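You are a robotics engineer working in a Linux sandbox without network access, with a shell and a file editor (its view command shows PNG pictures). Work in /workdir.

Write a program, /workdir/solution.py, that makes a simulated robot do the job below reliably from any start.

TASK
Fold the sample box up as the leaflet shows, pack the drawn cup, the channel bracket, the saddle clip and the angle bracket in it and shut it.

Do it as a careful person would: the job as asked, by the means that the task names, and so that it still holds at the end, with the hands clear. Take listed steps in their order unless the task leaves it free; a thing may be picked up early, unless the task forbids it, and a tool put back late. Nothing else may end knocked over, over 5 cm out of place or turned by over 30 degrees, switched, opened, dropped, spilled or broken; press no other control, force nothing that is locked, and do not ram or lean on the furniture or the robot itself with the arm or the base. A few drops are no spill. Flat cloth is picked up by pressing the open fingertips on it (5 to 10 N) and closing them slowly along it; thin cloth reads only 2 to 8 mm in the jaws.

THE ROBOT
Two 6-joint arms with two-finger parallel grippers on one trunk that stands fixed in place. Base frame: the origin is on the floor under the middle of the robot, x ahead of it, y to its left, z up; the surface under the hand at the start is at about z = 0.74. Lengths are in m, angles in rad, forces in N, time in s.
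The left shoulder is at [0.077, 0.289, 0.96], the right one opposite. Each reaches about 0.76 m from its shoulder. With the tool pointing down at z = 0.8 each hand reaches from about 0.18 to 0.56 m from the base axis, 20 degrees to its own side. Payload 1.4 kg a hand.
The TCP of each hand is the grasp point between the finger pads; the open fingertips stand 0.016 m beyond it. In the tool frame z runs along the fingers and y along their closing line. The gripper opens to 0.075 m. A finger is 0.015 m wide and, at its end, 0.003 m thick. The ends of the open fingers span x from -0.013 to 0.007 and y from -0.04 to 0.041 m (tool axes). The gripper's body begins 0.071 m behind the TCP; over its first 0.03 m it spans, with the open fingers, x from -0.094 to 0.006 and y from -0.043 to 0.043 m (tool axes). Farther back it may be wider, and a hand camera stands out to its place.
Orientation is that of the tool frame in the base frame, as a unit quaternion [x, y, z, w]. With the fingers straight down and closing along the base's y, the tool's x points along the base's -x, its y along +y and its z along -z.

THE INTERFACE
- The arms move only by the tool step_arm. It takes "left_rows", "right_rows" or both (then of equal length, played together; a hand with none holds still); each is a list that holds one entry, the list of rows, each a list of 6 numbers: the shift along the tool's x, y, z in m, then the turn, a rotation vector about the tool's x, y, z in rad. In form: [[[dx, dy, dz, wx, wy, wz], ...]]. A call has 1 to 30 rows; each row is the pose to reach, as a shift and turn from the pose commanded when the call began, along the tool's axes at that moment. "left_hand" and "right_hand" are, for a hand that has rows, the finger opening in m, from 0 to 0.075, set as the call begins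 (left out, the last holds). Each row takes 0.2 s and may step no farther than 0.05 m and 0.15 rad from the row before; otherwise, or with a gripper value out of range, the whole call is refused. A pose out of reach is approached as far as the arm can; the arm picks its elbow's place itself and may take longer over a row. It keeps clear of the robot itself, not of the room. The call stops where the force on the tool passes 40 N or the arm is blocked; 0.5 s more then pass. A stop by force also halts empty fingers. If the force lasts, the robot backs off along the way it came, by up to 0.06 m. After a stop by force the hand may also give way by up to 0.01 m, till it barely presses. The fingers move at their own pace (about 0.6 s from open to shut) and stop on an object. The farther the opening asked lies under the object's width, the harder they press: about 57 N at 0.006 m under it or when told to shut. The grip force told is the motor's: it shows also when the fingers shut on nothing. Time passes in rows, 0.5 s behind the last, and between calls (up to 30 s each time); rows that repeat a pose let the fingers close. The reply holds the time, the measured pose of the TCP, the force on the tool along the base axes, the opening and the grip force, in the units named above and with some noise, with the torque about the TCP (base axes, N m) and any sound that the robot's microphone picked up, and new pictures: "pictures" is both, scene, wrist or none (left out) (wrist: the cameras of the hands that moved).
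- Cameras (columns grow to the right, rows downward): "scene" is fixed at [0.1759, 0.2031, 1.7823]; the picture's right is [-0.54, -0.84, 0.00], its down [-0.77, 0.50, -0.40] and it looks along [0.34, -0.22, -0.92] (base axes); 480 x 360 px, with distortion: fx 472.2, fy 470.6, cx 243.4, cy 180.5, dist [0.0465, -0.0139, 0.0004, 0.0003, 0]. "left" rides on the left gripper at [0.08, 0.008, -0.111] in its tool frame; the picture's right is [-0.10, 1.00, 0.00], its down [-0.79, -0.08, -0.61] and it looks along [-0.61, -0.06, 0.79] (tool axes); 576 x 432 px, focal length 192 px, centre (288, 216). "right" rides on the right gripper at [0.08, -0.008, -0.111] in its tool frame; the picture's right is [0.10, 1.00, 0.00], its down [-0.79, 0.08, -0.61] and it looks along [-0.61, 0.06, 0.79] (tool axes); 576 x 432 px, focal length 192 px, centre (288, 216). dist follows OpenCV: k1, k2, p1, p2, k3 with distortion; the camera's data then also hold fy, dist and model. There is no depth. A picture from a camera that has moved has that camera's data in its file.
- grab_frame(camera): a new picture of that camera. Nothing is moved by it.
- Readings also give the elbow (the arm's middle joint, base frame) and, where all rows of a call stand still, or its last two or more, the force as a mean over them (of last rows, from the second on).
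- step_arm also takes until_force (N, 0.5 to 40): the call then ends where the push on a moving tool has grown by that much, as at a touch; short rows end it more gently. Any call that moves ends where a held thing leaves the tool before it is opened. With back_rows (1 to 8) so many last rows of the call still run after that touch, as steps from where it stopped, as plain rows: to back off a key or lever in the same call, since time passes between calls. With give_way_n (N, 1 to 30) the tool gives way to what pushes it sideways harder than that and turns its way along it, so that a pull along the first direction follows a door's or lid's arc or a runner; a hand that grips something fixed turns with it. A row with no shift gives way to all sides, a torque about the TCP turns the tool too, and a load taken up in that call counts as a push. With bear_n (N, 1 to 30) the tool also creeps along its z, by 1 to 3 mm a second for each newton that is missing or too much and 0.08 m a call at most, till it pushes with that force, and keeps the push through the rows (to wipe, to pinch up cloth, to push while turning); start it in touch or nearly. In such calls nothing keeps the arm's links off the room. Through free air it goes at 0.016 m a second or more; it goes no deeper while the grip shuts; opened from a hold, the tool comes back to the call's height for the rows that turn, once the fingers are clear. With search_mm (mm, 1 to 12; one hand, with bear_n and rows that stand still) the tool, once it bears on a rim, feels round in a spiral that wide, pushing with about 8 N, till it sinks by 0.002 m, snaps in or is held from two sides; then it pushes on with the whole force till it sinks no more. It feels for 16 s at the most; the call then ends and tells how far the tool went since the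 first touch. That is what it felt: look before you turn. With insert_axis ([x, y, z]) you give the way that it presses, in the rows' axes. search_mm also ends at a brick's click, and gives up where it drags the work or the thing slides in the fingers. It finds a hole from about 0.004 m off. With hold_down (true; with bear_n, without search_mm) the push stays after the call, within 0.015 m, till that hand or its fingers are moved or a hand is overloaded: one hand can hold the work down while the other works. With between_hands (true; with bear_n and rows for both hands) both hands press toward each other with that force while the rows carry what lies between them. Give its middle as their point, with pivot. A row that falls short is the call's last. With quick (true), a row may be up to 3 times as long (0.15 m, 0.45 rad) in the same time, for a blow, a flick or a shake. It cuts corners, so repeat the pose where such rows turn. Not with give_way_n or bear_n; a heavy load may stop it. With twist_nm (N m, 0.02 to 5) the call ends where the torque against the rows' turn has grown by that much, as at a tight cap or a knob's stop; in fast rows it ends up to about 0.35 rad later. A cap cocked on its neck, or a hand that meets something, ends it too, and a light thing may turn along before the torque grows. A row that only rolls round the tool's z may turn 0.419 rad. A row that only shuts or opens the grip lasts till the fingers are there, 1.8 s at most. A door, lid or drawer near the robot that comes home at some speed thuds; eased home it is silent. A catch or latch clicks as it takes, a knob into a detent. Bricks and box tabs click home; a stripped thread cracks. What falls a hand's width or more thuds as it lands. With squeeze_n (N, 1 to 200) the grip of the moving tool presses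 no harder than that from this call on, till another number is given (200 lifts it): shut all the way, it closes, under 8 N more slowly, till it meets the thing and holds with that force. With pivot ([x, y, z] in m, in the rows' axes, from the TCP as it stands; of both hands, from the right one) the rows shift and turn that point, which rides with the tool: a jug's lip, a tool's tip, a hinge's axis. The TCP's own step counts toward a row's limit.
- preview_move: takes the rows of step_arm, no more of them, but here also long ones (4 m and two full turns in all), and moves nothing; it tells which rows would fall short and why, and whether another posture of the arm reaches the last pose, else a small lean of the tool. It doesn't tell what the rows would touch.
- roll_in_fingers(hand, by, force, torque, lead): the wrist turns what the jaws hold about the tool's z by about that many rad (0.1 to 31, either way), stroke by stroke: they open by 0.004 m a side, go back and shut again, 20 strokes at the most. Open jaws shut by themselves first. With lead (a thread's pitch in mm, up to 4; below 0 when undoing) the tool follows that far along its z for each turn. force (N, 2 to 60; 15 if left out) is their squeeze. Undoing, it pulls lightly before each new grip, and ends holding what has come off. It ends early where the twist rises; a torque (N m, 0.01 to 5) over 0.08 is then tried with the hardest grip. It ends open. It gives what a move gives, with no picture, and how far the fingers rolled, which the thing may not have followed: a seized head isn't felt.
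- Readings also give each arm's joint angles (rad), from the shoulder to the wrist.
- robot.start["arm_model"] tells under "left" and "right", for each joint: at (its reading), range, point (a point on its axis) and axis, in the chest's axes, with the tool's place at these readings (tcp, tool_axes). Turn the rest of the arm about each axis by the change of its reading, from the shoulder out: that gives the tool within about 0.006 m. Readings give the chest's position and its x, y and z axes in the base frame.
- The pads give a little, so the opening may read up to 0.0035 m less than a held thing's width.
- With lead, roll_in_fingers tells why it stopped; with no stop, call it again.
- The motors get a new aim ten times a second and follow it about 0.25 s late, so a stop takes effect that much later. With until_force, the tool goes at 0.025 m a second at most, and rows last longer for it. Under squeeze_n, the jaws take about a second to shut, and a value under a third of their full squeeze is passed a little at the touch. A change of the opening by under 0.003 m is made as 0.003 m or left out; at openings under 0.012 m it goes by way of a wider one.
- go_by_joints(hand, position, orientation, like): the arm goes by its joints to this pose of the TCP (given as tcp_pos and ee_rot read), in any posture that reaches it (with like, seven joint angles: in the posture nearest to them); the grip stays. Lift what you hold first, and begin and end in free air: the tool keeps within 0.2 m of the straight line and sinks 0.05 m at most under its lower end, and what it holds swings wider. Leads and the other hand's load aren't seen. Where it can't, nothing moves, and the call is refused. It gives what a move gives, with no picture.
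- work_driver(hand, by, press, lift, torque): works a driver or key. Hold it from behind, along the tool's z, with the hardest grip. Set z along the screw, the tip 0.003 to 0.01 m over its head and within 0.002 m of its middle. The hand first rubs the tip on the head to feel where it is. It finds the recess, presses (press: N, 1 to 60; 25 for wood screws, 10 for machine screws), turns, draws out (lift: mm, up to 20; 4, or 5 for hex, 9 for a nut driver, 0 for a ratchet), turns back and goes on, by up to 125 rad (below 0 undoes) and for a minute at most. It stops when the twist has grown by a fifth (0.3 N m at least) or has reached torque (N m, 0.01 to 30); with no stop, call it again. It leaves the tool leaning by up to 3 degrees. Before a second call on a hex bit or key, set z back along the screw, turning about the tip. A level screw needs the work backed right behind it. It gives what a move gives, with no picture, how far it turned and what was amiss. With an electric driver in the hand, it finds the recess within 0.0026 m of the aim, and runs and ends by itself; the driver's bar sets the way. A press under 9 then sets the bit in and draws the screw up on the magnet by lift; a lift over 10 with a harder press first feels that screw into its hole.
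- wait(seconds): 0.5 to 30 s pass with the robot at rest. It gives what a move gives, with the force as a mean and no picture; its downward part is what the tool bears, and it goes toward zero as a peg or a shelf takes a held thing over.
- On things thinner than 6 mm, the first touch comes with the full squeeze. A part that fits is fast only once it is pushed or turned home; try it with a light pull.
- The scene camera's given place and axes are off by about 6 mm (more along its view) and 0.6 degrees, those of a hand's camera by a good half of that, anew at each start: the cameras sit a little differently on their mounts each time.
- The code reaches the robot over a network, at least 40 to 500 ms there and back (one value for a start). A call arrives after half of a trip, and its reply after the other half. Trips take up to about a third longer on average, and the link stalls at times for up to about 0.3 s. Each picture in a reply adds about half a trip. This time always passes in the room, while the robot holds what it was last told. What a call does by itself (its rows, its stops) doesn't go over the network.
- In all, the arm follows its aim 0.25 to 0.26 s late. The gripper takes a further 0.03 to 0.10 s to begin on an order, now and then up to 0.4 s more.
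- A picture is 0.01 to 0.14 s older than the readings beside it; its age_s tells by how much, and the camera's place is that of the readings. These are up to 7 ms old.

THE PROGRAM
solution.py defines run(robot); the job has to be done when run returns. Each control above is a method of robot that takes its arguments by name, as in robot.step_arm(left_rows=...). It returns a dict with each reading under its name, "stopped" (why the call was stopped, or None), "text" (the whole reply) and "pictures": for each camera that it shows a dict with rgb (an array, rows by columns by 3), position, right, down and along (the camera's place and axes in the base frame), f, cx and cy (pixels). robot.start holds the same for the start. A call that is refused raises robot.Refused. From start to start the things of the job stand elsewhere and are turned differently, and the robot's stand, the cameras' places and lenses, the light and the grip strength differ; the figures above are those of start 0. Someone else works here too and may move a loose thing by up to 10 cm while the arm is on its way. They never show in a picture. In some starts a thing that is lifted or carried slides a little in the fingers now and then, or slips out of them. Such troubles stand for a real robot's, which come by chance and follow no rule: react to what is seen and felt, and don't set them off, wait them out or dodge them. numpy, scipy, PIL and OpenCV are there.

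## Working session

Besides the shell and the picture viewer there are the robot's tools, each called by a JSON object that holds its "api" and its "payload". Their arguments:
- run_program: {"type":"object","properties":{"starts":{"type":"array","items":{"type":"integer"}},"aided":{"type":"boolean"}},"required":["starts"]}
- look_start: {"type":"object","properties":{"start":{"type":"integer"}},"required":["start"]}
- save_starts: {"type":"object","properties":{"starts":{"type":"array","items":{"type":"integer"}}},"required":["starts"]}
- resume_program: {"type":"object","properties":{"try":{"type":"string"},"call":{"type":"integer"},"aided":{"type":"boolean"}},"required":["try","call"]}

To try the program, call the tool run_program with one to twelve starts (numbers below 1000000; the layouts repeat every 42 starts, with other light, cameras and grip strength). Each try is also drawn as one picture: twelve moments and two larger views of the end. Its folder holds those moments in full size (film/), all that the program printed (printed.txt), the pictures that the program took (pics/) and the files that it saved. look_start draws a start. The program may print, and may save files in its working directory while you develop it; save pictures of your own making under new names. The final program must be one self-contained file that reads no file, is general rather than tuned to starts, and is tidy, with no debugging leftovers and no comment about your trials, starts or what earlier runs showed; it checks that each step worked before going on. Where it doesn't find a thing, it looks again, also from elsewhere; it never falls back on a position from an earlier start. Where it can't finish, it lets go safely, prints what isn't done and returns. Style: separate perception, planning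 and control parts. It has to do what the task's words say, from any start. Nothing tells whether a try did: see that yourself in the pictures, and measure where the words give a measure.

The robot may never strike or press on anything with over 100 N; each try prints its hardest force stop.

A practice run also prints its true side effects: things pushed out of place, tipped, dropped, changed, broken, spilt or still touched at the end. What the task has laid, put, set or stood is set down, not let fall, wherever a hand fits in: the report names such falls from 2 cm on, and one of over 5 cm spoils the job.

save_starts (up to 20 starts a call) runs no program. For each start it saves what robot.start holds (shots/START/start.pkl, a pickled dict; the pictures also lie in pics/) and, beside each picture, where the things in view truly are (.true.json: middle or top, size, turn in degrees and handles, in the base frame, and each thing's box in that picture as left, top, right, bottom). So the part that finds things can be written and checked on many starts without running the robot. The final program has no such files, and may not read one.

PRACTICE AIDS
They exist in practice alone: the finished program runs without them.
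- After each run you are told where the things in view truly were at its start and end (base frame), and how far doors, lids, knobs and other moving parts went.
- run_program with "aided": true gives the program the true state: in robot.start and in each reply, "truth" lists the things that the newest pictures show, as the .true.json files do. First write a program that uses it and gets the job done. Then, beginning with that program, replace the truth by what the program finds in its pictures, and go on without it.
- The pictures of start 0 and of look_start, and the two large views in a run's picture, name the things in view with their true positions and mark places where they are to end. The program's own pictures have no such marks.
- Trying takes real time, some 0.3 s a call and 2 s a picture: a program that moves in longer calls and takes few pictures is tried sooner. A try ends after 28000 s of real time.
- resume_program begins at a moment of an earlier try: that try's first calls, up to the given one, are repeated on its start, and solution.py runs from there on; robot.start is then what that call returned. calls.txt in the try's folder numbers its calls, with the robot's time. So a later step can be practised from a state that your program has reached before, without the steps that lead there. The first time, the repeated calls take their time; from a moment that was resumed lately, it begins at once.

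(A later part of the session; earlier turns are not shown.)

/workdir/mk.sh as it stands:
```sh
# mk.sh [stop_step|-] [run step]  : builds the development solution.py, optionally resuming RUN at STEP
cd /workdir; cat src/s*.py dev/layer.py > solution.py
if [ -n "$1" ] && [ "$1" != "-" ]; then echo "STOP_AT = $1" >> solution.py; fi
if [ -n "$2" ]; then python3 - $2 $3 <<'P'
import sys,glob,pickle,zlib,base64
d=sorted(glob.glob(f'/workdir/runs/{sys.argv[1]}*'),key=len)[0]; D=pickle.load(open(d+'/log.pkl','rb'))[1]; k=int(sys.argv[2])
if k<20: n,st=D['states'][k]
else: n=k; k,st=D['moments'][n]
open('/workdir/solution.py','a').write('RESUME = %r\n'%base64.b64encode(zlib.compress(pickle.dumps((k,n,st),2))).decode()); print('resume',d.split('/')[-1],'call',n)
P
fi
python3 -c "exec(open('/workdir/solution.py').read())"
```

```bash
cd /workdir; sh mk.sh 5 066_start25 434; echo "MAX_TRIES=2" >> solution.py
```

```text
resume 066_start25 call 434
```

{"api": "resume_program", "payload": {"try": "066_start25", "call": 434, "aided": true}}

```text
start 25: the program ran to its end; ended at 789 s after 33 calls; force stops 0; side effects: sample box is still touched; picture: runs/067_start25/film.png
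truly, at the start (base frame, m): sample box middle [0.417, 0.132, 0.741], turned 14.0 degrees; drawn cup middle [0.6, -0.189, 0.749], turned 7.0 degrees; sample box inside top [0.417, 0.133, 0.743], turned 14.0 degrees; channel bracket middle [0.495, -0.156, 0.749], turned 67.0 degrees; saddle clip middle [0.565, 0.477, 0.749], turned -52.0 degrees; angle bracket middle [0.42, 0.569, 0.749], turned 65.0 degrees; sample box left lid wing middle [0.266, 0.312, 0.741], turned to 0.0 degrees (shut 90.0, open 0.0); sample box left back ear middle [0.282, 0.207, 0.741], turned to 0.0 degrees (shut 90.0, open 0.0); sample box lid middle [0.365, 0.335, 0.741], turned to -0.0 degrees (shut 90.0, open 0.0); sample box back wall middle [0.391, 0.236, 0.741], turned to -0.0 degrees (shut 90.0, open 0.0); sample box left side middle [0.309, 0.104, 0.741], turned to -0.0 degrees (shut 90.0, open 0.0); sample box lid flap middle [0.341, 0.429, 0.741], turned to 0.0 degrees (shut 90.0, open 0.0); sample box right lid wing middle [0.463, 0.363, 0.741], turned to 0.0 degrees (shut 90.0, open 0.0); sample box right back ear middle [0.499, 0.263, 0.741], turned to 0.0 degrees (shut 90.0, open 0.0); sample box right side middle [0.526, 0.16, 0.741], turned to -0.0 degrees (shut 90.0, open 0.0); sample box left front ear middle [0.335, 0.0, 0.741], turned to -0.0 degrees (shut 90.0, open 0.0)
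truly, at the end (base frame, m): sample box middle [0.381, -0.049, 0.741], turned 2.0 degrees; drawn cup middle [0.352, -0.41, 0.749], turned 6.0 degrees; sample box inside top [0.381, -0.047, 0.743], turned 2.0 degrees; channel bracket middle [0.456, -0.39, 0.749], turned 68.0 degrees; saddle clip middle [0.335, 0.54, 0.749], turned -52.0 degrees; angle bracket middle [0.42, 0.569, 0.749], turned 65.0 degrees; sample box back wall middle [0.378, 0.058, 0.742], turned to 0.2 degrees (shut 90.0, open 0.0); sample box wall top middle [0.384, -0.128, 0.793], turned to 81.2 degrees (shut 90.0, open 0.0); sample box left side middle [0.294, -0.052, 0.767], turned to 88.9 degrees (shut 90.0, open 0.0); sample box left back ear middle [0.291, 0.055, 0.767], turned to -0.6 degrees (shut 90.0, open 0.0); sample box inner wall middle [0.384, -0.124, 0.768], turned to 97.9 degrees (shut 90.0, open 0.0); sample box front wall middle [0.384, -0.131, 0.767], turned to 89.5 degrees (shut 90.0, open 0.0); sample box left front ear middle [0.326, -0.129, 0.768], turned to 89.6 degrees (shut 90.0, open 0.0); sample box right side middle [0.468, -0.046, 0.767], turned to 88.9 degrees (shut 90.0, open 0.0); sample box right back ear middle [0.469, 0.06, 0.767], turned to -8.9 degrees (shut 90.0, open 0.0); sample box lid middle [0.374, 0.16, 0.742], turned to -0.3 degrees (shut 90.0, open 0.0)
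truly, parts that move: sample box left lid wing turns from 90 (shut) to 0 (open) degrees: 0 at the start, 0 to 0 on the way, -0 at the end; sample box left back ear turns from 90 (shut) to 0 (open) degrees: 0 at the start, -11.4 to 0 on the way, -0.6 at the end; sample box lid turns from 90 (shut) to 0 (open) degrees: -0 at the start, -0.5 to 0.1 on the way, -0.3 at the end; sample box back wall turns from 90 (shut) to 0 (open) degrees: -0 at the start, -0.8 to 0.4 on the way, 0.2 at the end; sample box left side turns from 90 (shut) to 0 (open) degrees: -0 at the start, -0 to 140.2 on the way, 88.9 at the end; sample box lid flap turns from 90 (shut) to 0 (open) degrees: 0 at the start, 0 to 0.6 on the way, 0.5 at the end; sample box right lid wing turns from 90 (shut) to 0 (open) degrees: 0 at the start, 0 to 0.5 on the way, 0.3 at the end; sample box right back ear turns from 90 (shut) to 0 (open) degrees: 0 at the start, -24.1 to 0.2 on the way, -8.9 at the end
```

```bash
cd /workdir; cut -c1-160 runs/067_start25/notes.txt; python3 tmp/ro.py 067_start25;  python3 tmp/lg.py 067_start25 r 448 470 fw wt iw
```

```text
[434 t739] === 4 roll and lock the front wall
[437 t742] look r1 q0.79:144 at 391,-52,2 err -1,3,0 w1 fr=89(90) ri=94(70) in=91(108) ns=90(88) nfe=90(90) fs=90(88) ffe=90(90) fbe=-9(-9)
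[437 t742] press_rim
[450 t763] look r2 q0.74:144 at 390,-53,1 err -2,3,-0 w0 fr=89(90) ri=96(70) in=91(107)
[450 t763] pinch_home
[460 t779]    > heard: click, click
[467 t788] look r3 q0.66:157 at 390,-53,1 err -2,3,-0 w0 ri=85(81) in=95(98)
[467 t788] cpu 6
067 25 pres 70/108 g0.0z82F-0 70/107 g0.0z63F-0 70/107 g0.0z63F-0 70/107 g0.0z63F-0 70/107 g0.0z64F-0 70/107 g0.0z54F10 70/107 g0.0z54F18 70/107 g0.0z53F25 70/107 g0.0z50F30 70/107 g0.0z95F-0 70/107 g0.0z110F-0 70/107 g0.0z110F-0 END [90, 70, 107]
448 s3 G -8,-90,111 at -8,-86,110 F 0,0,0 ft 2,1,0 g0 | 90,70,107
449 w0 G -8,-90,111 at -8,-86,110 F 0,0,0 ft 2,1,0 g0 | 90,70,107
451 s1 G -6,-80,81 at -6,-79,79 F 0,0,0 ft 0,0,1 g35 | 90,70,107
452 s6 G -6,-80,17 at -9,-79,16 F 0,0,0 ft 1,0,2 g35 | 90,70,107
453 s1 G -6,-80,17 at -7,-80,18 F 0,0,0 ft 1,0,-1 g35 | 90,70,107
454 s1 G -6,-80,17 at -3,-79,18 F 0,0,0 ft 2,1,-1 g35 | 90,70,107
455 s1 G -6,-80,17 at -9,-81,17 F 0,0,0 ft 1,0,0 g35 | 90,70,107
456 s6 G -6,-80,17 at -8,-79,17 F 0,0,0 ft 4,8,0 g10 | 90,68,112
457 s4 G -6,-78,17 at -10,-80,16 F 0,0,0 ft -4,-3,0 g8 | 90,73,108
458 s4 G -6,-78,17 at -10,-80,16 F 0,0,0 ft -3,-1,0 g9 | 90,73,107
459 s6 G -6,-78,8 at -10,-80,14 F 0,0,-10 ft -1,-1,15 g9 | 90,76,105
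460 s4 G -6,-78,8 at -9,-80,12 F 0,0,-15 ft 1,0,18 g9 | 90,80,100
461 s4 G -6,-78,8 at -9,-81,2 F 0,0,-20 ft 0,-1,19 g9 | 90,82,99
462 s7 G -9,-81,2 at -8,-81,3 F 0,0,-4 ft 2,2,9 g9 | 90,82,99
463 s3 G -9,-81,2 at -9,-84,2 F 0,0,-4 ft 1,0,8 g30 | 90,81,98
464 s5 G -9,-81,82 at -8,-83,83 F 0,0,0 ft -1,0,-2 g30 | 90,81,98
465 s4 G -9,-90,111 at -9,-93,110 F 0,0,0 ft 1,1,-1 g30 | 90,81,98
466 w0 G -9,-90,111 at -9,-93,110 F 0,0,0 ft 1,0,0 g30 | 90,81,98
```

```bash
cd /workdir; sh mk.sh; echo "MAX_TRIES=3" >> solution.py; rm -rf tmp/src_run068; cp -r src tmp/src_run068; timeout 500 python3 dev/dry2.py 3 24 2>&1 | tail -5 | cut -c1-200
```

```text
24 edge 0.33 t219 calls 115 looks 13 cpu 7 angl0 char33
```

{"api": "run_program", "payload": {"starts": [22,24,490,995,2424,4274,13179,32668,63035,168036,378038,840039], "aided": true}}

```text
start 22: the program ran to its end; ended at 1162 s after 692 calls; force stops 0; side effects: none; picture: runs/068_start22/film.png
truly, at the start (base frame, m): sample box middle [0.47, 0.028, 0.741], turned -162.0 degrees; drawn cup middle [0.328, -0.456, 0.749], turned 107.0 degrees; sample box inside top [0.471, 0.026, 0.743], turned -162.0 degrees; channel bracket middle [0.415, -0.379, 0.749], turned -172.0 degrees; saddle clip middle [0.579, 0.282, 0.749], turned -179.0 degrees; angle bracket middle [0.313, 0.25, 0.749], turned -26.0 degrees; sample box right back ear middle [0.396, -0.108, 0.741], turned to 0.0 degrees (shut 90.0, open 0.0); sample box right side middle [0.363, -0.006, 0.741], turned to 0.0 degrees (shut 90.0, open 0.0); sample box right lid wing middle [0.438, -0.205, 0.741], turned to 0.0 degrees (shut 90.0, open 0.0); sample box back wall middle [0.503, -0.074, 0.741], turned to -0.0 degrees (shut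 90.0, open 0.0); sample box right front ear middle [0.331, 0.096, 0.741], turned to -0.0 degrees (shut 90.0, open 0.0); sample box lid middle [0.534, -0.171, 0.741], turned to 0.0 degrees (shut 90.0, open 0.0); sample box front wall middle [0.437, 0.13, 0.741], turned to -0.0 degrees (shut 90.0, open 0.0); sample box lid flap middle [0.564, -0.264, 0.741], turned to 0.0 degrees (shut 90.0, open 0.0); sample box wall top middle [0.429, 0.158, 0.741], turned to -0.0 degrees (shut 90.0, open 0.0); sample box left back ear middle [0.609, -0.04, 0.741], turned to 0.0 degrees (shut 90.0, open 0.0)
truly, at the end (base frame, m): sample box middle [0.38, 0.167, 0.742], turned -177.0 degrees; drawn cup middle [0.328, -0.456, 0.749], turned 107.0 degrees; sample box inside top [0.38, 0.165, 0.743], turned -177.0 degrees; channel bracket middle [0.415, -0.379, 0.749], turned -172.0 degrees; saddle clip middle [0.439, 0.412, 0.749], turned 180.0 degrees; angle bracket middle [0.342, 0.41, 0.749], turned -26.0 degrees; sample box wall top middle [0.375, 0.245, 0.792], turned to 93.0 degrees (shut 90.0, open 0.0); sample box front wall middle [0.375, 0.248, 0.767], turned to 89.5 degrees (shut 90.0, open 0.0); sample box inner wall middle [0.376, 0.241, 0.767], turned to 86.2 degrees (shut 90.0, open 0.0); sample box right side middle [0.293, 0.162, 0.767], turned to 89.8 degrees (shut 90.0, open 0.0); sample box left side middle [0.466, 0.171, 0.767], turned to 89.7 degrees (shut 90.0, open 0.0); sample box lid flap middle [0.396, -0.138, 0.748], turned to 19.0 degrees (shut 90.0, open 0.0); sample box right back ear middle [0.326, 0.088, 0.767], turned to 94.1 degrees (shut 90.0, open 0.0); sample box left back ear middle [0.442, 0.092, 0.767], turned to 91.1 degrees (shut 90.0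, open 0.0); sample box right lid wing middle [0.289, -0.051, 0.744], turned to 6.8 degrees (shut 90.0, open 0.0); sample box back wall middle [0.385, 0.06, 0.742], turned to -0.0 degrees (shut 90.0, open 0.0)
truly, parts that move: sample box right back ear turns from 90 (shut) to 0 (open) degrees: 0 at the start, -30.2 to 161.3 on the way, 94.1 at the end; sample box right side turns from 90 (shut) to 0 (open) degrees: 0 at the start, 0 to 147.5 on the way, 89.8 at the end; sample box right lid wing turns from 90 (shut) to 0 (open) degrees: 0 at the start, 0 to 26.6 on the way, 6.8 at the end; sample box back wall turns from 90 (shut) to 0 (open) degrees: -0 at the start, -1.2 to 0.5 on the way, -0 at the end; sample box right front ear turns from 90 (shut) to 0 (open) degrees: -0 at the start, -30.2 to 152.3 on the way, 89.6 at the end; sample box lid turns from 90 (shut) to 0 (open) degrees: 0 at the start, -0.5 to 0.2 on the way, 0 at the end; sample box front wall turns from 90 (shut) to 0 (open) degrees: -0 at the start, -0.2 to 90.6 on the way, 89.5 at the end; sample box lid flap turns from 90 (shut) to 0 (open) degrees: 0 at the start, 0 to 37.5 on the way, 19 at the end
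Trying to fold up the sides: stopped in row 7 (left hand): the arm was blocked; the commanded pose is now the measured one
Trying to fold up the sides: the finger slips off the edge of the card
Trying to fold the wings and the flap: stopped in row 7 (right hand): the arm was blocked (hand on something outside); the commanded pose is now the measured one
Trying to fold the wings and the flap: the finger slips off the edge of the card
Trying to fold the wings and the flap: the box has crept too close to the table's edge

start 24: the program ran to its end; ended at 1784 s after 973 calls; force stops 0; side effects: none; picture: runs/068_start24/film.png
truly, at the start (base frame, m): sample box middle [0.472, -0.077, 0.741], turned -18.0 degrees; drawn cup middle [0.428, -0.442, 0.749], turned -33.0 degrees; sample box inside top [0.472, -0.075, 0.743], turned -18.0 degrees; channel bracket middle [0.628, -0.35, 0.749], turned 3.0 degrees; saddle clip middle [0.452, 0.358, 0.749], turned -109.0 degrees; angle bracket middle [0.552, 0.378, 0.749], turned 41.0 degrees; sample box inner wall middle [0.42, -0.233, 0.741], turned to -0.0 degrees (shut 90.0, open 0.0); sample box wall top middle [0.429, -0.206, 0.741], turned to -0.0 degrees (shut 90.0, open 0.0); sample box left back ear middle [0.399, 0.06, 0.741], turned to 0.0 degrees (shut 90.0, open 0.0); sample box left front ear middle [0.332, -0.144, 0.741], turned to -0.0 degrees (shut 90.0, open 0.0); sample box front wall middle [0.438, -0.179, 0.741], turned to -0.0 degrees (shut 90.0, open 0.0); sample box left side middle [0.365, -0.042, 0.741], turned to -0.0 degrees (shut 90.0, open 0.0); sample box left lid wing middle [0.442, 0.157, 0.741], turned to 0.0 degrees (shut 90.0, open 0.0); sample box right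 front ear middle [0.544, -0.214, 0.741], turned to -0.0 degrees (shut 90.0, open 0.0); sample box back wall middle [0.505, 0.025, 0.741], turned to -0.0 degrees (shut 90.0, open 0.0); sample box lid middle [0.537, 0.122, 0.741], turned to 0.0 degrees (shut 90.0, open 0.0)
truly, at the end (base frame, m): sample box middle [0.386, -0.025, 0.741], turned 0.0 degrees; channel bracket middle [0.351, -0.051, 0.752], turned 123.0 degrees; sample box wall top middle [0.386, -0.104, 0.792], turned to 93.8 degrees (shut 90.0, open 0.0); sample box front wall middle [0.386, -0.107, 0.767], turned to 89.5 degrees (shut 90.0, open 0.0); sample box inner wall middle [0.386, -0.1, 0.767], turned to 85.4 degrees (shut 90.0, open 0.0); sample box lid flap middle [0.386, -0.095, 0.768], turned to 86.1 degrees (shut 90.0, open 0.0); sample box left back ear middle [0.328, 0.053, 0.767], turned to 90.0 degrees (shut 90.0, open 0.0); sample box back wall middle [0.386, 0.057, 0.767], turned to 87.6 degrees (shut 90.0, open 0.0); sample box left side middle [0.299, -0.025, 0.767], turned to 89.7 degrees (shut 90.0, open 0.0); sample box left lid wing middle [0.304, -0.021, 0.771], turned to 90.5 degrees (shut 90.0, open 0.0); sample box lid middle [0.386, -0.018, 0.791], turned to 93.7 degrees (shut 90.0, open 0.0)
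truly, parts that move: sample box inner wall turns from 90 (shut) to 0 (open) degrees: -0 at the start, -0.7 to 111.8 on the way, 85.4 at the end; sample box wall top turns from 90 (shut) to 0 (open) degrees: -0 at the start, -0.2 to 97.6 on the way, 93.8 at the end; sample box left back ear turns from 90 (shut) to 0 (open) degrees: 0 at the start, -31 to 162.2 on the way, 90 at the end; sample box left front ear turns from 90 (shut) to 0 (open) degrees: -0 at the start, -31.1 to 152.4 on the way, 89.6 at the end; sample box front wall turns from 90 (shut) to 0 (open) degrees: -0 at the start, -0.2 to 90.6 on the way, 89.5 at the end; sample box left side turns from 90 (shut) to 0 (open) degrees: -0 at the start, -0 to 147.6 on the way, 89.7 at the end; sample box left lid wing turns from 90 (shut) to 0 (open) degrees: 0 at the start, 0 to 167.9 on the way, 90.5 at the end; sample box right front ear turns from 90 (shut) to 0 (open) degrees: -0 at the start, -64.8 to 150.9 on the way, 89.6 at the end
Trying to fold up the sides: stopped in row 7 (right hand): the arm was blocked; the commanded pose is now the measured one
Trying to fold the wings and the flap: the box has crept too close to the table's edge
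The box is folded, packed and shut.

start 490: the program ran to its end; ended at 1902 s after 894 calls; force stops 0; side effects: none; picture: runs/068_start490/film.png
truly, at the start (base frame, m): sample box middle [0.46, -0.116, 0.741], turned 28.0 degrees; drawn cup middle [0.624, -0.319, 0.749], turned 50.0 degrees; sample box inside top [0.46, -0.114, 0.743], turned 28.0 degrees; channel bracket middle [0.279, -0.19, 0.749], turned -119.0 degrees; saddle clip middle [0.253, 0.303, 0.749], turned -2.0 degrees; angle bracket middle [0.495, 0.208, 0.749], turned 72.0 degrees; sample box lid middle [0.362, 0.069, 0.741], turned to 0.0 degrees (shut 90.0, open 0.0); sample box lid flap middle [0.316, 0.155, 0.741], turned to 0.0 degrees (shut 90.0, open 0.0); sample box left lid wing middle [0.271, 0.024, 0.741], turned to 0.0 degrees (shut 90.0, open 0.0); sample box right lid wing middle [0.45, 0.119, 0.741], turned to 0.0 degrees (shut 90.0, open 0.0); sample box back wall middle [0.41, -0.021, 0.741], turned to -0.0 degrees (shut 90.0, open 0.0); sample box left side middle [0.361, -0.169, 0.741], turned to 0.0 degrees (shut 90.0, open 0.0); sample box left back ear middle [0.311, -0.074, 0.741], turned to 0.0 degrees (shut 90.0, open 0.0); sample box right back ear middle [0.509, 0.031, 0.741], turned to 0.0 degrees (shut 90.0, open 0.0); sample box left front ear middle [0.412, -0.263, 0.741], turned to -0.0 degrees (shut 90.0, open 0.0); sample box front wall middle [0.511, -0.211, 0.741], turned to -0.0 degrees (shut 90.0, open 0.0)
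truly, at the end (base frame, m): sample box middle [0.388, -0.026, 0.741], turned 0.0 degrees; channel bracket middle [0.352, -0.052, 0.752], turned -61.0 degrees; sample box wall top middle [0.387, -0.104, 0.792], turned to 93.8 degrees (shut 90.0, open 0.0); sample box front wall middle [0.387, -0.107, 0.767], turned to 89.5 degrees (shut 90.0, open 0.0); sample box inner wall middle [0.387, -0.1, 0.767], turned to 85.4 degrees (shut 90.0, open 0.0); sample box lid flap middle [0.387, -0.096, 0.767], turned to 85.7 degrees (shut 90.0, open 0.0); sample box left back ear middle [0.331, 0.053, 0.767], turned to 90.0 degrees (shut 90.0, open 0.0); sample box back wall middle [0.389, 0.057, 0.767], turned to 87.7 degrees (shut 90.0, open 0.0); sample box left side middle [0.302, -0.025, 0.767], turned to 90.6 degrees (shut 90.0, open 0.0); sample box left lid wing middle [0.306, -0.021, 0.77], turned to 90.4 degrees (shut 90.0, open 0.0); sample box lid middle [0.388, -0.019, 0.79], turned to 94.0 degrees (shut 90.0, open 0.0)
truly, parts that move: sample box lid turns from 90 (shut) to 0 (open) degrees: 0 at the start, -1.4 to 94 on the way, 94 at the end; sample box lid flap turns from 90 (shut) to 0 (open) degrees: 0 at the start, 0 to 116.2 on the way, 85.7 at the end; sample box left lid wing turns from 90 (shut) to 0 (open) degrees: 0 at the start, 0 to 167.1 on the way, 90.4 at the end; sample box right lid wing turns from 90 (shut) to 0 (open) degrees: 0 at the start, 0 to 172 on the way, 100.5 at the end; sample box back wall turns from 90 (shut) to 0 (open) degrees: -0 at the start, -1 to 90.6 on the way, 87.7 at the end; sample box left side turns from 90 (shut) to 0 (open) degrees: 0 at the start, 0 to 158.9 on the way, 90.6 at the end; sample box left back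 ear turns from 90 (shut) to 0 (open) degrees: 0 at the start, -71.9 to 163.5 on the way, 90 at the end; sample box right back ear turns from 90 (shut) to 0 (open) degrees: 0 at the start, -50.4 to 159.2 on the way, 92.9 at the end
Trying to fold the wings and the flap: stopped in row 7 (left hand): the arm was blocked (hand on something outside); the commanded pose is now the measured one
The box is folded, packed and shut.

start 995: the program ran to its end; ended at 1691 s after 970 calls; force stops 0; side effects: none; picture: runs/068_start995/film.png
truly, at the start (base frame, m): sample box middle [0.361, -0.089, 0.741], turned -29.0 degrees; drawn cup middle [0.27, -0.332, 0.749], turned 32.0 degrees; sample box inside top [0.362, -0.088, 0.743], turned -29.0 degrees; channel bracket middle [0.346, -0.363, 0.749], turned 66.0 degrees; saddle clip middle [0.295, 0.214, 0.749], turned 134.0 degrees; angle bracket middle [0.513, 0.366, 0.749], turned -10.0 degrees; sample box left back ear middle [0.315, 0.059, 0.741], turned to 0.0 degrees (shut 90.0, open 0.0); sample box wall top middle [0.295, -0.208, 0.741], turned to -0.0 degrees (shut 90.0, open 0.0); sample box inner wall middle [0.281, -0.233, 0.741], turned to -0.0 degrees (shut 90.0, open 0.0); sample box front wall middle [0.309, -0.183, 0.741], turned to -0.0 degrees (shut 90.0, open 0.0); sample box left lid wing middle [0.375, 0.146, 0.741], turned to 0.0 degrees (shut 90.0, open 0.0); sample box right front ear middle [0.407, -0.237, 0.741], turned to -0.0 degrees (shut 90.0, open 0.0); sample box back wall middle [0.413, 0.005, 0.741], turned to -0.0 degrees (shut 90.0, open 0.0); sample box left side middle [0.263, -0.035, 0.741], turned to 0.0 degrees (shut 90.0, open 0.0); sample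 box lid middle [0.463, 0.094, 0.741], turned to 0.0 degrees (shut 90.0, open 0.0); sample box left front ear middle [0.211, -0.129, 0.741], turned to -0.0 degrees (shut 90.0, open 0.0)
truly, at the end (base frame, m): sample box middle [0.393, -0.028, 0.741], turned 0.0 degrees; channel bracket middle [0.362, -0.046, 0.752], turned 128.0 degrees; sample box wall top middle [0.393, -0.106, 0.792], turned to 93.9 degrees (shut 90.0, open 0.0); sample box front wall middle [0.393, -0.11, 0.767], turned to 89.5 degrees (shut 90.0, open 0.0); sample box inner wall middle [0.393, -0.103, 0.767], turned to 85.3 degrees (shut 90.0, open 0.0); sample box lid flap middle [0.393, -0.098, 0.768], turned to 86.0 degrees (shut 90.0, open 0.0); sample box left back ear middle [0.335, 0.05, 0.767], turned to 90.0 degrees (shut 90.0, open 0.0); sample box back wall middle [0.393, 0.055, 0.767], turned to 87.6 degrees (shut 90.0, open 0.0); sample box left side middle [0.306, -0.028, 0.767], turned to 89.7 degrees (shut 90.0, open 0.0); sample box left lid wing middle [0.311, -0.023, 0.771], turned to 90.4 degrees (shut 90.0, open 0.0); sample box lid middle [0.393, -0.021, 0.791], turned to 93.8 degrees (shut 90.0, open 0.0)
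truly, parts that move: sample box left back ear turns from 90 (shut) to 0 (open) degrees: 0 at the start, -45.2 to 160.3 on the way, 90 at the end; sample box wall top turns from 90 (shut) to 0 (open) degrees: -0 at the start, -0.2 to 98.2 on the way, 93.9 at the end; sample box inner wall turns from 90 (shut) to 0 (open) degrees: -0 at the start, -1.3 to 105 on the way, 85.3 at the end; sample box front wall turns from 90 (shut) to 0 (open) degrees: -0 at the start, -0.2 to 90.8 on the way, 89.5 at the end; sample box left lid wing turns from 90 (shut) to 0 (open) degrees: 0 at the start, 0 to 171.2 on the way, 90.4 at the end; sample box right front ear turns from 90 (shut) to 0 (open) degrees: -0 at the start, -26.7 to 151.7 on the way, 89.6 at the end; sample box back wall turns from 90 (shut) to 0 (open) degrees: -0 at the start, -1.4 to 90.5 on the way, 87.6 at the end; sample box left side turns from 90 (shut) to 0 (open) degrees: 0 at the start, 0 to 151.3 on the way, 89.7 at the end
Trying to fold up the sides: stopped in row 7 (right hand): the arm was blocked; the commanded pose is now the measured one
Trying to fold the wings and the flap: stopped in row 7 (left hand): the arm was blocked (hand on something outside); the commanded pose is now the measured one
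The box is folded, packed and shut.

start 2424: the program ran to its end; ended at 1732 s after 976 calls; force stops 0; side effects: none; picture: runs/068_start2424/film.png
truly, at the start (base frame, m): sample box middle [0.372, -0.032, 0.741], turned 18.0 degrees; drawn cup middle [0.376, -0.375, 0.749], turned 58.0 degrees; sample box inside top [0.371, -0.03, 0.743], turned 18.0 degrees; channel bracket middle [0.309, -0.252, 0.749], turned 13.0 degrees; saddle clip middle [0.524, 0.315, 0.749], turned 73.0 degrees; angle bracket middle [0.5, 0.2, 0.749], turned 92.0 degrees; sample box front wall middle [0.405, -0.134, 0.741], turned to -0.0 degrees (shut 90.0, open 0.0); sample box left front ear middle [0.298, -0.169, 0.741], turned to -0.0 degrees (shut 90.0, open 0.0); sample box wall top middle [0.414, -0.162, 0.741], turned to -0.0 degrees (shut 90.0, open 0.0); sample box inner wall middle [0.422, -0.189, 0.741], turned to -0.0 degrees (shut 90.0, open 0.0); sample box left side middle [0.265, -0.067, 0.741], turned to -0.0 degrees (shut 90.0, open 0.0); sample box right front ear middle [0.511, -0.1, 0.741], turned to -0.0 degrees (shut 90.0, open 0.0); sample box right side middle [0.478, 0.003, 0.741], turned to -0.0 degrees (shut 90.0, open 0.0); sample box left back ear middle [0.232, 0.035, 0.741], turned to 0.0 degrees (shut 90.0, open 0.0); sample box back wall middle [0.338, 0.07, 0.741], turned to -0.0 degrees (shut 90.0, open 0.0); sample box lid flap middle [0.277, 0.26, 0.741], turned to 0.0 degrees (shut 90.0, open 0.0)
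truly, at the end (base frame, m): sample box middle [0.386, -0.032, 0.741], turned -1.0 degrees; sample box inside top [0.386, -0.03, 0.743], turned -1.0 degrees; channel bracket middle [0.354, -0.053, 0.752], turned 120.0 degrees; sample box wall top middle [0.384, -0.11, 0.792], turned to 93.2 degrees (shut 90.0, open 0.0); sample box front wall middle [0.384, -0.114, 0.767], turned to 89.5 degrees (shut 90.0, open 0.0); sample box inner wall middle [0.384, -0.107, 0.767], turned to 86.0 degrees (shut 90.0, open 0.0); sample box lid flap middle [0.384, -0.102, 0.767], turned to 85.8 degrees (shut 90.0, open 0.0); sample box left back ear middle [0.329, 0.047, 0.767], turned to 89.9 degrees (shut 90.0, open 0.0); sample box back wall middle [0.387, 0.051, 0.767], turned to 87.7 degrees (shut 90.0, open 0.0); sample box left side middle [0.299, -0.03, 0.767], turned to 89.6 degrees (shut 90.0, open 0.0); sample box left lid wing middle [0.304, -0.026, 0.771], turned to 90.1 degrees (shut 90.0, open 0.0); sample box lid middle [0.386, -0.025, 0.79], turned to 94.0 degrees (shut 90.0, open 0.0)
truly, parts that move: sample box front wall turns from 90 (shut) to 0 (open) degrees: -0 at the start, -0.2 to 90.5 on the way, 89.5 at the end; sample box left front ear turns from 90 (shut) to 0 (open) degrees: -0 at the start, -27.9 to 151.6 on the way, 89.6 at the end; sample box wall top turns from 90 (shut) to 0 (open) degrees: -0 at the start, -0.2 to 98.2 on the way, 93.2 at the end; sample box inner wall turns from 90 (shut) to 0 (open) degrees: -0 at the start, -0.6 to 109.8 on the way, 86 at the end; sample box left side turns from 90 (shut) to 0 (open) degrees: -0 at the start, -0 to 146.5 on the way, 89.6 at the end; sample box right front ear turns from 90 (shut) to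 0 (open) degrees: -0 at the start, -53 to 151.2 on the way, 89.6 at the end; sample box right side turns from 90 (shut) to 0 (open) degrees: -0 at the start, -0 to 153.5 on the way, 89.7 at the end; sample box left back ear turns from 90 (shut) to 0 (open) degrees: 0 at the start, -27.9 to 162.3 on the way, 89.9 at the end
Trying to fold the wings and the flap: the box has crept too close to the table's edge
The box is folded, packed and shut.

start 4274: the program ran to its end; ended at 2052 s after 1097 calls; force stops 2, the hardest at 40 N; side effects: none; picture: runs/068_start4274/film.png
truly, at the start (base frame, m): sample box middle [0.415, -0.06, 0.741], turned -11.0 degrees; drawn cup middle [0.51, -0.342, 0.749], turned 135.0 degrees; sample box inside top [0.415, -0.058, 0.743], turned -11.0 degrees; channel bracket middle [0.398, -0.374, 0.749], turned 103.0 degrees; saddle clip middle [0.282, 0.209, 0.749], turned 178.0 degrees; angle bracket middle [0.347, 0.314, 0.749], turned 163.0 degrees; sample box wall top middle [0.389, -0.193, 0.741], turned to -0.0 degrees (shut 90.0, open 0.0); sample box left back ear middle [0.325, 0.067, 0.741], turned to 0.0 degrees (shut 90.0, open 0.0); sample box inner wall middle [0.384, -0.221, 0.741], turned to -0.0 degrees (shut 90.0, open 0.0); sample box front wall middle [0.394, -0.165, 0.741], turned to -0.0 degrees (shut 90.0, open 0.0); sample box left lid wing middle [0.356, 0.168, 0.741], turned to 0.0 degrees (shut 90.0, open 0.0); sample box left front ear middle [0.284, -0.144, 0.741], turned to -0.0 degrees (shut 90.0, open 0.0); sample box back wall middle [0.435, 0.046, 0.741], turned to -0.0 degrees (shut 90.0, open 0.0); sample box lid middle [0.455, 0.146, 0.741], turned to 0.0 degrees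 (shut 90.0, open 0.0); sample box left side middle [0.305, -0.038, 0.741], turned to 0.0 degrees (shut 90.0, open 0.0); sample box right front ear middle [0.504, -0.186, 0.741], turned to -0.0 degrees (shut 90.0, open 0.0)
truly, at the end (base frame, m): sample box middle [0.386, -0.028, 0.741], turned -1.0 degrees; channel bracket middle [0.354, -0.051, 0.752], turned 119.0 degrees; sample box wall top middle [0.385, -0.107, 0.792], turned to 93.8 degrees (shut 90.0, open 0.0); sample box front wall middle [0.385, -0.11, 0.767], turned to 89.5 degrees (shut 90.0, open 0.0); sample box inner wall middle [0.385, -0.103, 0.767], turned to 85.4 degrees (shut 90.0, open 0.0); sample box lid flap middle [0.385, -0.098, 0.766], turned to 85.5 degrees (shut 90.0, open 0.0); sample box left back ear middle [0.33, 0.051, 0.767], turned to 89.6 degrees (shut 90.0, open 0.0); sample box back wall middle [0.388, 0.054, 0.767], turned to 87.7 degrees (shut 90.0, open 0.0); sample box left side middle [0.3, -0.027, 0.767], turned to 89.7 degrees (shut 90.0, open 0.0); sample box left lid wing middle [0.305, -0.022, 0.77], turned to 90.7 degrees (shut 90.0, open 0.0); sample box lid middle [0.386, -0.021, 0.79], turned to 94.3 degrees (shut 90.0, open 0.0)
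truly, parts that move: sample box wall top turns from 90 (shut) to 0 (open) degrees: -0 at the start, -0.2 to 98.3 on the way, 93.8 at the end; sample box left back ear turns from 90 (shut) to 0 (open) degrees: 0 at the start, -42.5 to 162.2 on the way, 89.6 at the end; sample box inner wall turns from 90 (shut) to 0 (open) degrees: -0 at the start, -0.6 to 109.9 on the way, 85.4 at the end; sample box front wall turns from 90 (shut) to 0 (open) degrees: -0 at the start, -0.2 to 91 on the way, 89.5 at the end; sample box left lid wing turns from 90 (shut) to 0 (open) degrees: 0 at the start, 0 to 167.2 on the way, 90.7 at the end; sample box left front ear turns from 90 (shut) to 0 (open) degrees: -0 at the start, -42.5 to 151.1 on the way, 89.6 at the end; sample box back wall turns from 90 (shut) to 0 (open) degrees: -0 at the start, -1.3 to 90.5 on the way, 87.7 at the end; sample box lid turns from 90 (shut) to 0 (open) degrees: 0 at the start, -1.2 to 94.3 on the way, 94.3 at the end
Trying to fold up the sides: stopped in row 7 (right hand): the arm was blocked (hand on something outside); the commanded pose is now the measured one
Trying to turn in the front ears: stopped in row 3 (left hand): the force on the tool passed its limit at 40 N (the readings are from after the stop); the commanded pose is now the measured one
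Trying to turn in the front ears: stopped in row 2 (left hand): the force on the tool passed its limit at 40 N (the readings are from after the stop); the commanded pose is now the measured one
Trying to fold the wings and the flap: the box has crept too close to the table's edge
The box is folded, packed and shut.

start 13179: the program ran to its end; ended at 1877 s after 1035 calls; force stops 0; side effects: none; picture: runs/068_start13179/film.png
truly, at the start (base frame, m): sample box middle [0.377, -0.009, 0.741], turned -165.0 degrees; drawn cup middle [0.426, -0.41, 0.749], turned 81.0 degrees; sample box inside top [0.377, -0.01, 0.743], turned -165.0 degrees; channel bracket middle [0.276, -0.254, 0.749], turned -130.0 degrees; saddle clip middle [0.611, 0.3, 0.749], turned 159.0 degrees; angle bracket middle [0.533, 0.429, 0.749], turned -52.0 degrees; sample box inner wall middle [0.334, 0.15, 0.741], turned to 0.0 degrees (shut 90.0, open 0.0); sample box right back ear middle [0.296, -0.141, 0.741], turned to 0.0 degrees (shut 90.0, open 0.0); sample box wall top middle [0.341, 0.123, 0.741], turned to -0.0 degrees (shut 90.0, open 0.0); sample box right side middle [0.268, -0.038, 0.741], turned to 0.0 degrees (shut 90.0, open 0.0); sample box back wall middle [0.405, -0.112, 0.741], turned to -0.0 degrees (shut 90.0, open 0.0); sample box front wall middle [0.349, 0.095, 0.741], turned to -0.0 degrees (shut 90.0, open 0.0); sample box left front ear middle [0.457, 0.124, 0.741], turned to -0.0 degrees (shut 90.0, open 0.0); sample box right lid wing middle [0.334, -0.241, 0.741], turned to 0.0 degrees (shut 90.0, open 0.0); sample box lid middle [0.431, -0.211, 0.741], turned to 0.0 degrees (shut 90.0, open 0.0); sample box right front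 ear middle [0.24, 0.066, 0.741], turned to -0.0 degrees (shut 90.0, open 0.0)
truly, at the end (base frame, m): sample box middle [0.379, 0.01, 0.741], turned 178.0 degrees; sample box inside top [0.379, 0.008, 0.743], turned 178.0 degrees; sample box wall top middle [0.382, 0.088, 0.792], turned to 91.1 degrees (shut 90.0, open 0.0); sample box front wall middle [0.382, 0.092, 0.767], turned to 89.4 degrees (shut 90.0, open 0.0); sample box inner wall middle [0.382, 0.085, 0.767], turned to 88.1 degrees (shut 90.0, open 0.0); sample box lid flap middle [0.382, 0.081, 0.765], turned to 88.1 degrees (shut 90.0, open 0.0); sample box right back ear middle [0.317, -0.066, 0.767], turned to 89.8 degrees (shut 90.0, open 0.0); sample box back wall middle [0.375, -0.072, 0.767], turned to 90.3 degrees (shut 90.0, open 0.0); sample box right side middle [0.292, 0.013, 0.767], turned to 89.5 degrees (shut 90.0, open 0.0); sample box right lid wing middle [0.297, 0.011, 0.769], turned to 90.6 degrees (shut 90.0, open 0.0); sample box lid middle [0.379, 0.005, 0.789], turned to 92.2 degrees (shut 90.0, open 0.0)
truly, parts that move: sample box inner wall turns from 90 (shut) to 0 (open) degrees: 0 at the start, -0.2 to 110.8 on the way, 88.1 at the end; sample box right back ear turns from 90 (shut) to 0 (open) degrees: 0 at the start, -27.9 to 161.4 on the way, 89.8 at the end; sample box wall top turns from 90 (shut) to 0 (open) degrees: -0 at the start, -0.1 to 98.2 on the way, 91.1 at the end; sample box right side turns from 90 (shut) to 0 (open) degrees: 0 at the start, 0 to 146.7 on the way, 89.5 at the end; sample box back wall turns from 90 (shut) to 0 (open) degrees: -0 at the start, -1.1 to 90.6 on the way, 90.3 at the end; sample box front wall turns from 90 (shut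) to 0 (open) degrees: -0 at the start, -0.2 to 90.8 on the way, 89.4 at the end; sample box left front ear turns from 90 (shut) to 0 (open) degrees: -0 at the start, -23.6 to 150.8 on the way, 89.6 at the end; sample box right lid wing turns from 90 (shut) to 0 (open) degrees: 0 at the start, 0 to 170.5 on the way, 90.6 at the end
Trying to fold up the sides: stopped in row 7 (left hand): the arm was blocked (hand on something outside); the commanded pose is now the measured one
Trying to fold the wings and the flap: stopped in row 7 (right hand): the arm was blocked (hand on something outside); the commanded pose is now the measured one
Trying to fold the wings and the flap: the box has crept too close to the table's edge
The box is folded, packed and shut.

start 32668: the program ran to its end; ended at 1612 s after 939 calls; force stops 0; side effects: none; picture: runs/068_start32668/film.png
truly, at the start (base frame, m): sample box middle [0.419, 0.065, 0.741], turned -25.0 degrees; drawn cup middle [0.351, -0.236, 0.749], turned 148.0 degrees; sample box inside top [0.419, 0.067, 0.743], turned -25.0 degrees; channel bracket middle [0.503, -0.23, 0.749], turned 105.0 degrees; saddle clip middle [0.328, 0.301, 0.749], turned -67.0 degrees; angle bracket middle [0.323, 0.437, 0.749], turned -61.0 degrees; sample box left back ear middle [0.362, 0.209, 0.741], turned to 0.0 degrees (shut 90.0, open 0.0); sample box inner wall middle [0.349, -0.084, 0.741], turned to -0.0 degrees (shut 90.0, open 0.0); sample box wall top middle [0.361, -0.058, 0.741], turned to -0.0 degrees (shut 90.0, open 0.0); sample box front wall middle [0.374, -0.032, 0.741], turned to -0.0 degrees (shut 90.0, open 0.0); sample box left side middle [0.317, 0.113, 0.741], turned to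 0.0 degrees (shut 90.0, open 0.0); sample box left front ear middle [0.272, 0.015, 0.741], turned to -0.0 degrees (shut 90.0, open 0.0); sample box left lid wing middle [0.416, 0.301, 0.741], turned to 0.0 degrees (shut 90.0, open 0.0); sample box back wall middle [0.464, 0.163, 0.741], turned to -0.0 degrees (shut 90.0, open 0.0); sample box right front ear middle [0.475, -0.079, 0.741], turned to -0.0 degrees (shut 90.0, open 0.0); sample box lid middle [0.507, 0.255, 0.741], turned to 0.0 degrees (shut 90.0, open 0.0)
truly, at the end (base frame, m): sample box middle [0.376, -0.019, 0.741], turned 0.0 degrees; channel bracket middle [0.341, -0.043, 0.752], turned 122.0 degrees; sample box wall top middle [0.376, -0.097, 0.792], turned to 93.3 degrees (shut 90.0, open 0.0); sample box front wall middle [0.376, -0.101, 0.767], turned to 89.5 degrees (shut 90.0, open 0.0); sample box inner wall middle [0.376, -0.094, 0.767], turned to 85.9 degrees (shut 90.0, open 0.0); sample box lid flap middle [0.376, -0.089, 0.768], turned to 86.1 degrees (shut 90.0, open 0.0); sample box left back ear middle [0.317, 0.059, 0.767], turned to 90.0 degrees (shut 90.0, open 0.0); sample box back wall middle [0.375, 0.064, 0.767], turned to 87.6 degrees (shut 90.0, open 0.0); sample box left side middle [0.289, -0.019, 0.767], turned to 89.7 degrees (shut 90.0, open 0.0); sample box left lid wing middle [0.294, -0.015, 0.771], turned to 90.7 degrees (shut 90.0, open 0.0); sample box lid middle [0.376, -0.012, 0.791], turned to 93.6 degrees (shut 90.0, open 0.0)
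truly, parts that move: sample box left back ear turns from 90 (shut) to 0 (open) degrees: 0 at the start, -27.9 to 160.3 on the way, 90 at the end; sample box inner wall turns from 90 (shut) to 0 (open) degrees: -0 at the start, -1.5 to 109.8 on the way, 85.9 at the end; sample box wall top turns from 90 (shut) to 0 (open) degrees: -0 at the start, -0.1 to 98.4 on the way, 93.3 at the end; sample box front wall turns from 90 (shut) to 0 (open) degrees: -0 at the start, -0.2 to 90.8 on the way, 89.5 at the end; sample box left side turns from 90 (shut) to 0 (open) degrees: 0 at the start, 0 to 146.9 on the way, 89.7 at the end; sample box left front ear turns from 90 (shut) to 0 (open) degrees: -0 at the start, -27.9 to 152.3 on the way, 89.6 at the end; sample box left lid wing turns from 90 (shut) to 0 (open) degrees: 0 at the start, 0 to 169.4 on the way, 90.7 at the end; sample box back wall turns from 90 (shut) to 0 (open) degrees: -0 at the start, -1.3 to 90.5 on the way, 87.6 at the end
Trying to fold the wings and the flap: the box has crept too close to the table's edge
The box is folded, packed and shut.

start 63035: the program ran to its end; ended at 1477 s after 922 calls; force stops 0; side effects: none; picture: runs/068_start63035/film.png
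truly, at the start (base frame, m): sample box middle [0.423, -0.028, 0.741], turned 17.0 degrees; drawn cup middle [0.629, -0.231, 0.749], turned 15.0 degrees; sample box inside top [0.422, -0.027, 0.743], turned 17.0 degrees; channel bracket middle [0.297, -0.25, 0.749], turned 129.0 degrees; saddle clip middle [0.333, 0.362, 0.749], turned 144.0 degrees; angle bracket middle [0.523, 0.283, 0.749], turned 63.0 degrees; sample box left side middle [0.316, -0.061, 0.741], turned to 0.0 degrees (shut 90.0, open 0.0); sample box left lid wing middle [0.263, 0.145, 0.741], turned to 0.0 degrees (shut 90.0, open 0.0); sample box left back ear middle [0.284, 0.041, 0.741], turned to 0.0 degrees (shut 90.0, open 0.0); sample box left front ear middle [0.347, -0.164, 0.741], turned to -0.0 degrees (shut 90.0, open 0.0); sample box lid middle [0.361, 0.172, 0.741], turned to 0.0 degrees (shut 90.0, open 0.0); sample box back wall middle [0.391, 0.074, 0.741], turned to -0.0 degrees (shut 90.0, open 0.0); sample box front wall middle [0.454, -0.131, 0.741], turned to -0.0 degrees (shut 90.0, open 0.0); sample box lid flap middle [0.333, 0.265, 0.741], turned to 0.0 degrees (shut 90.0, open 0.0); sample box wall top middle [0.463, -0.159, 0.741], turned to -0.0 degrees (shut 90.0, open 0.0); sample box inner wall middle [0.471, -0.186, 0.741], turned to -0.0 degrees (shut 90.0, open 0.0)
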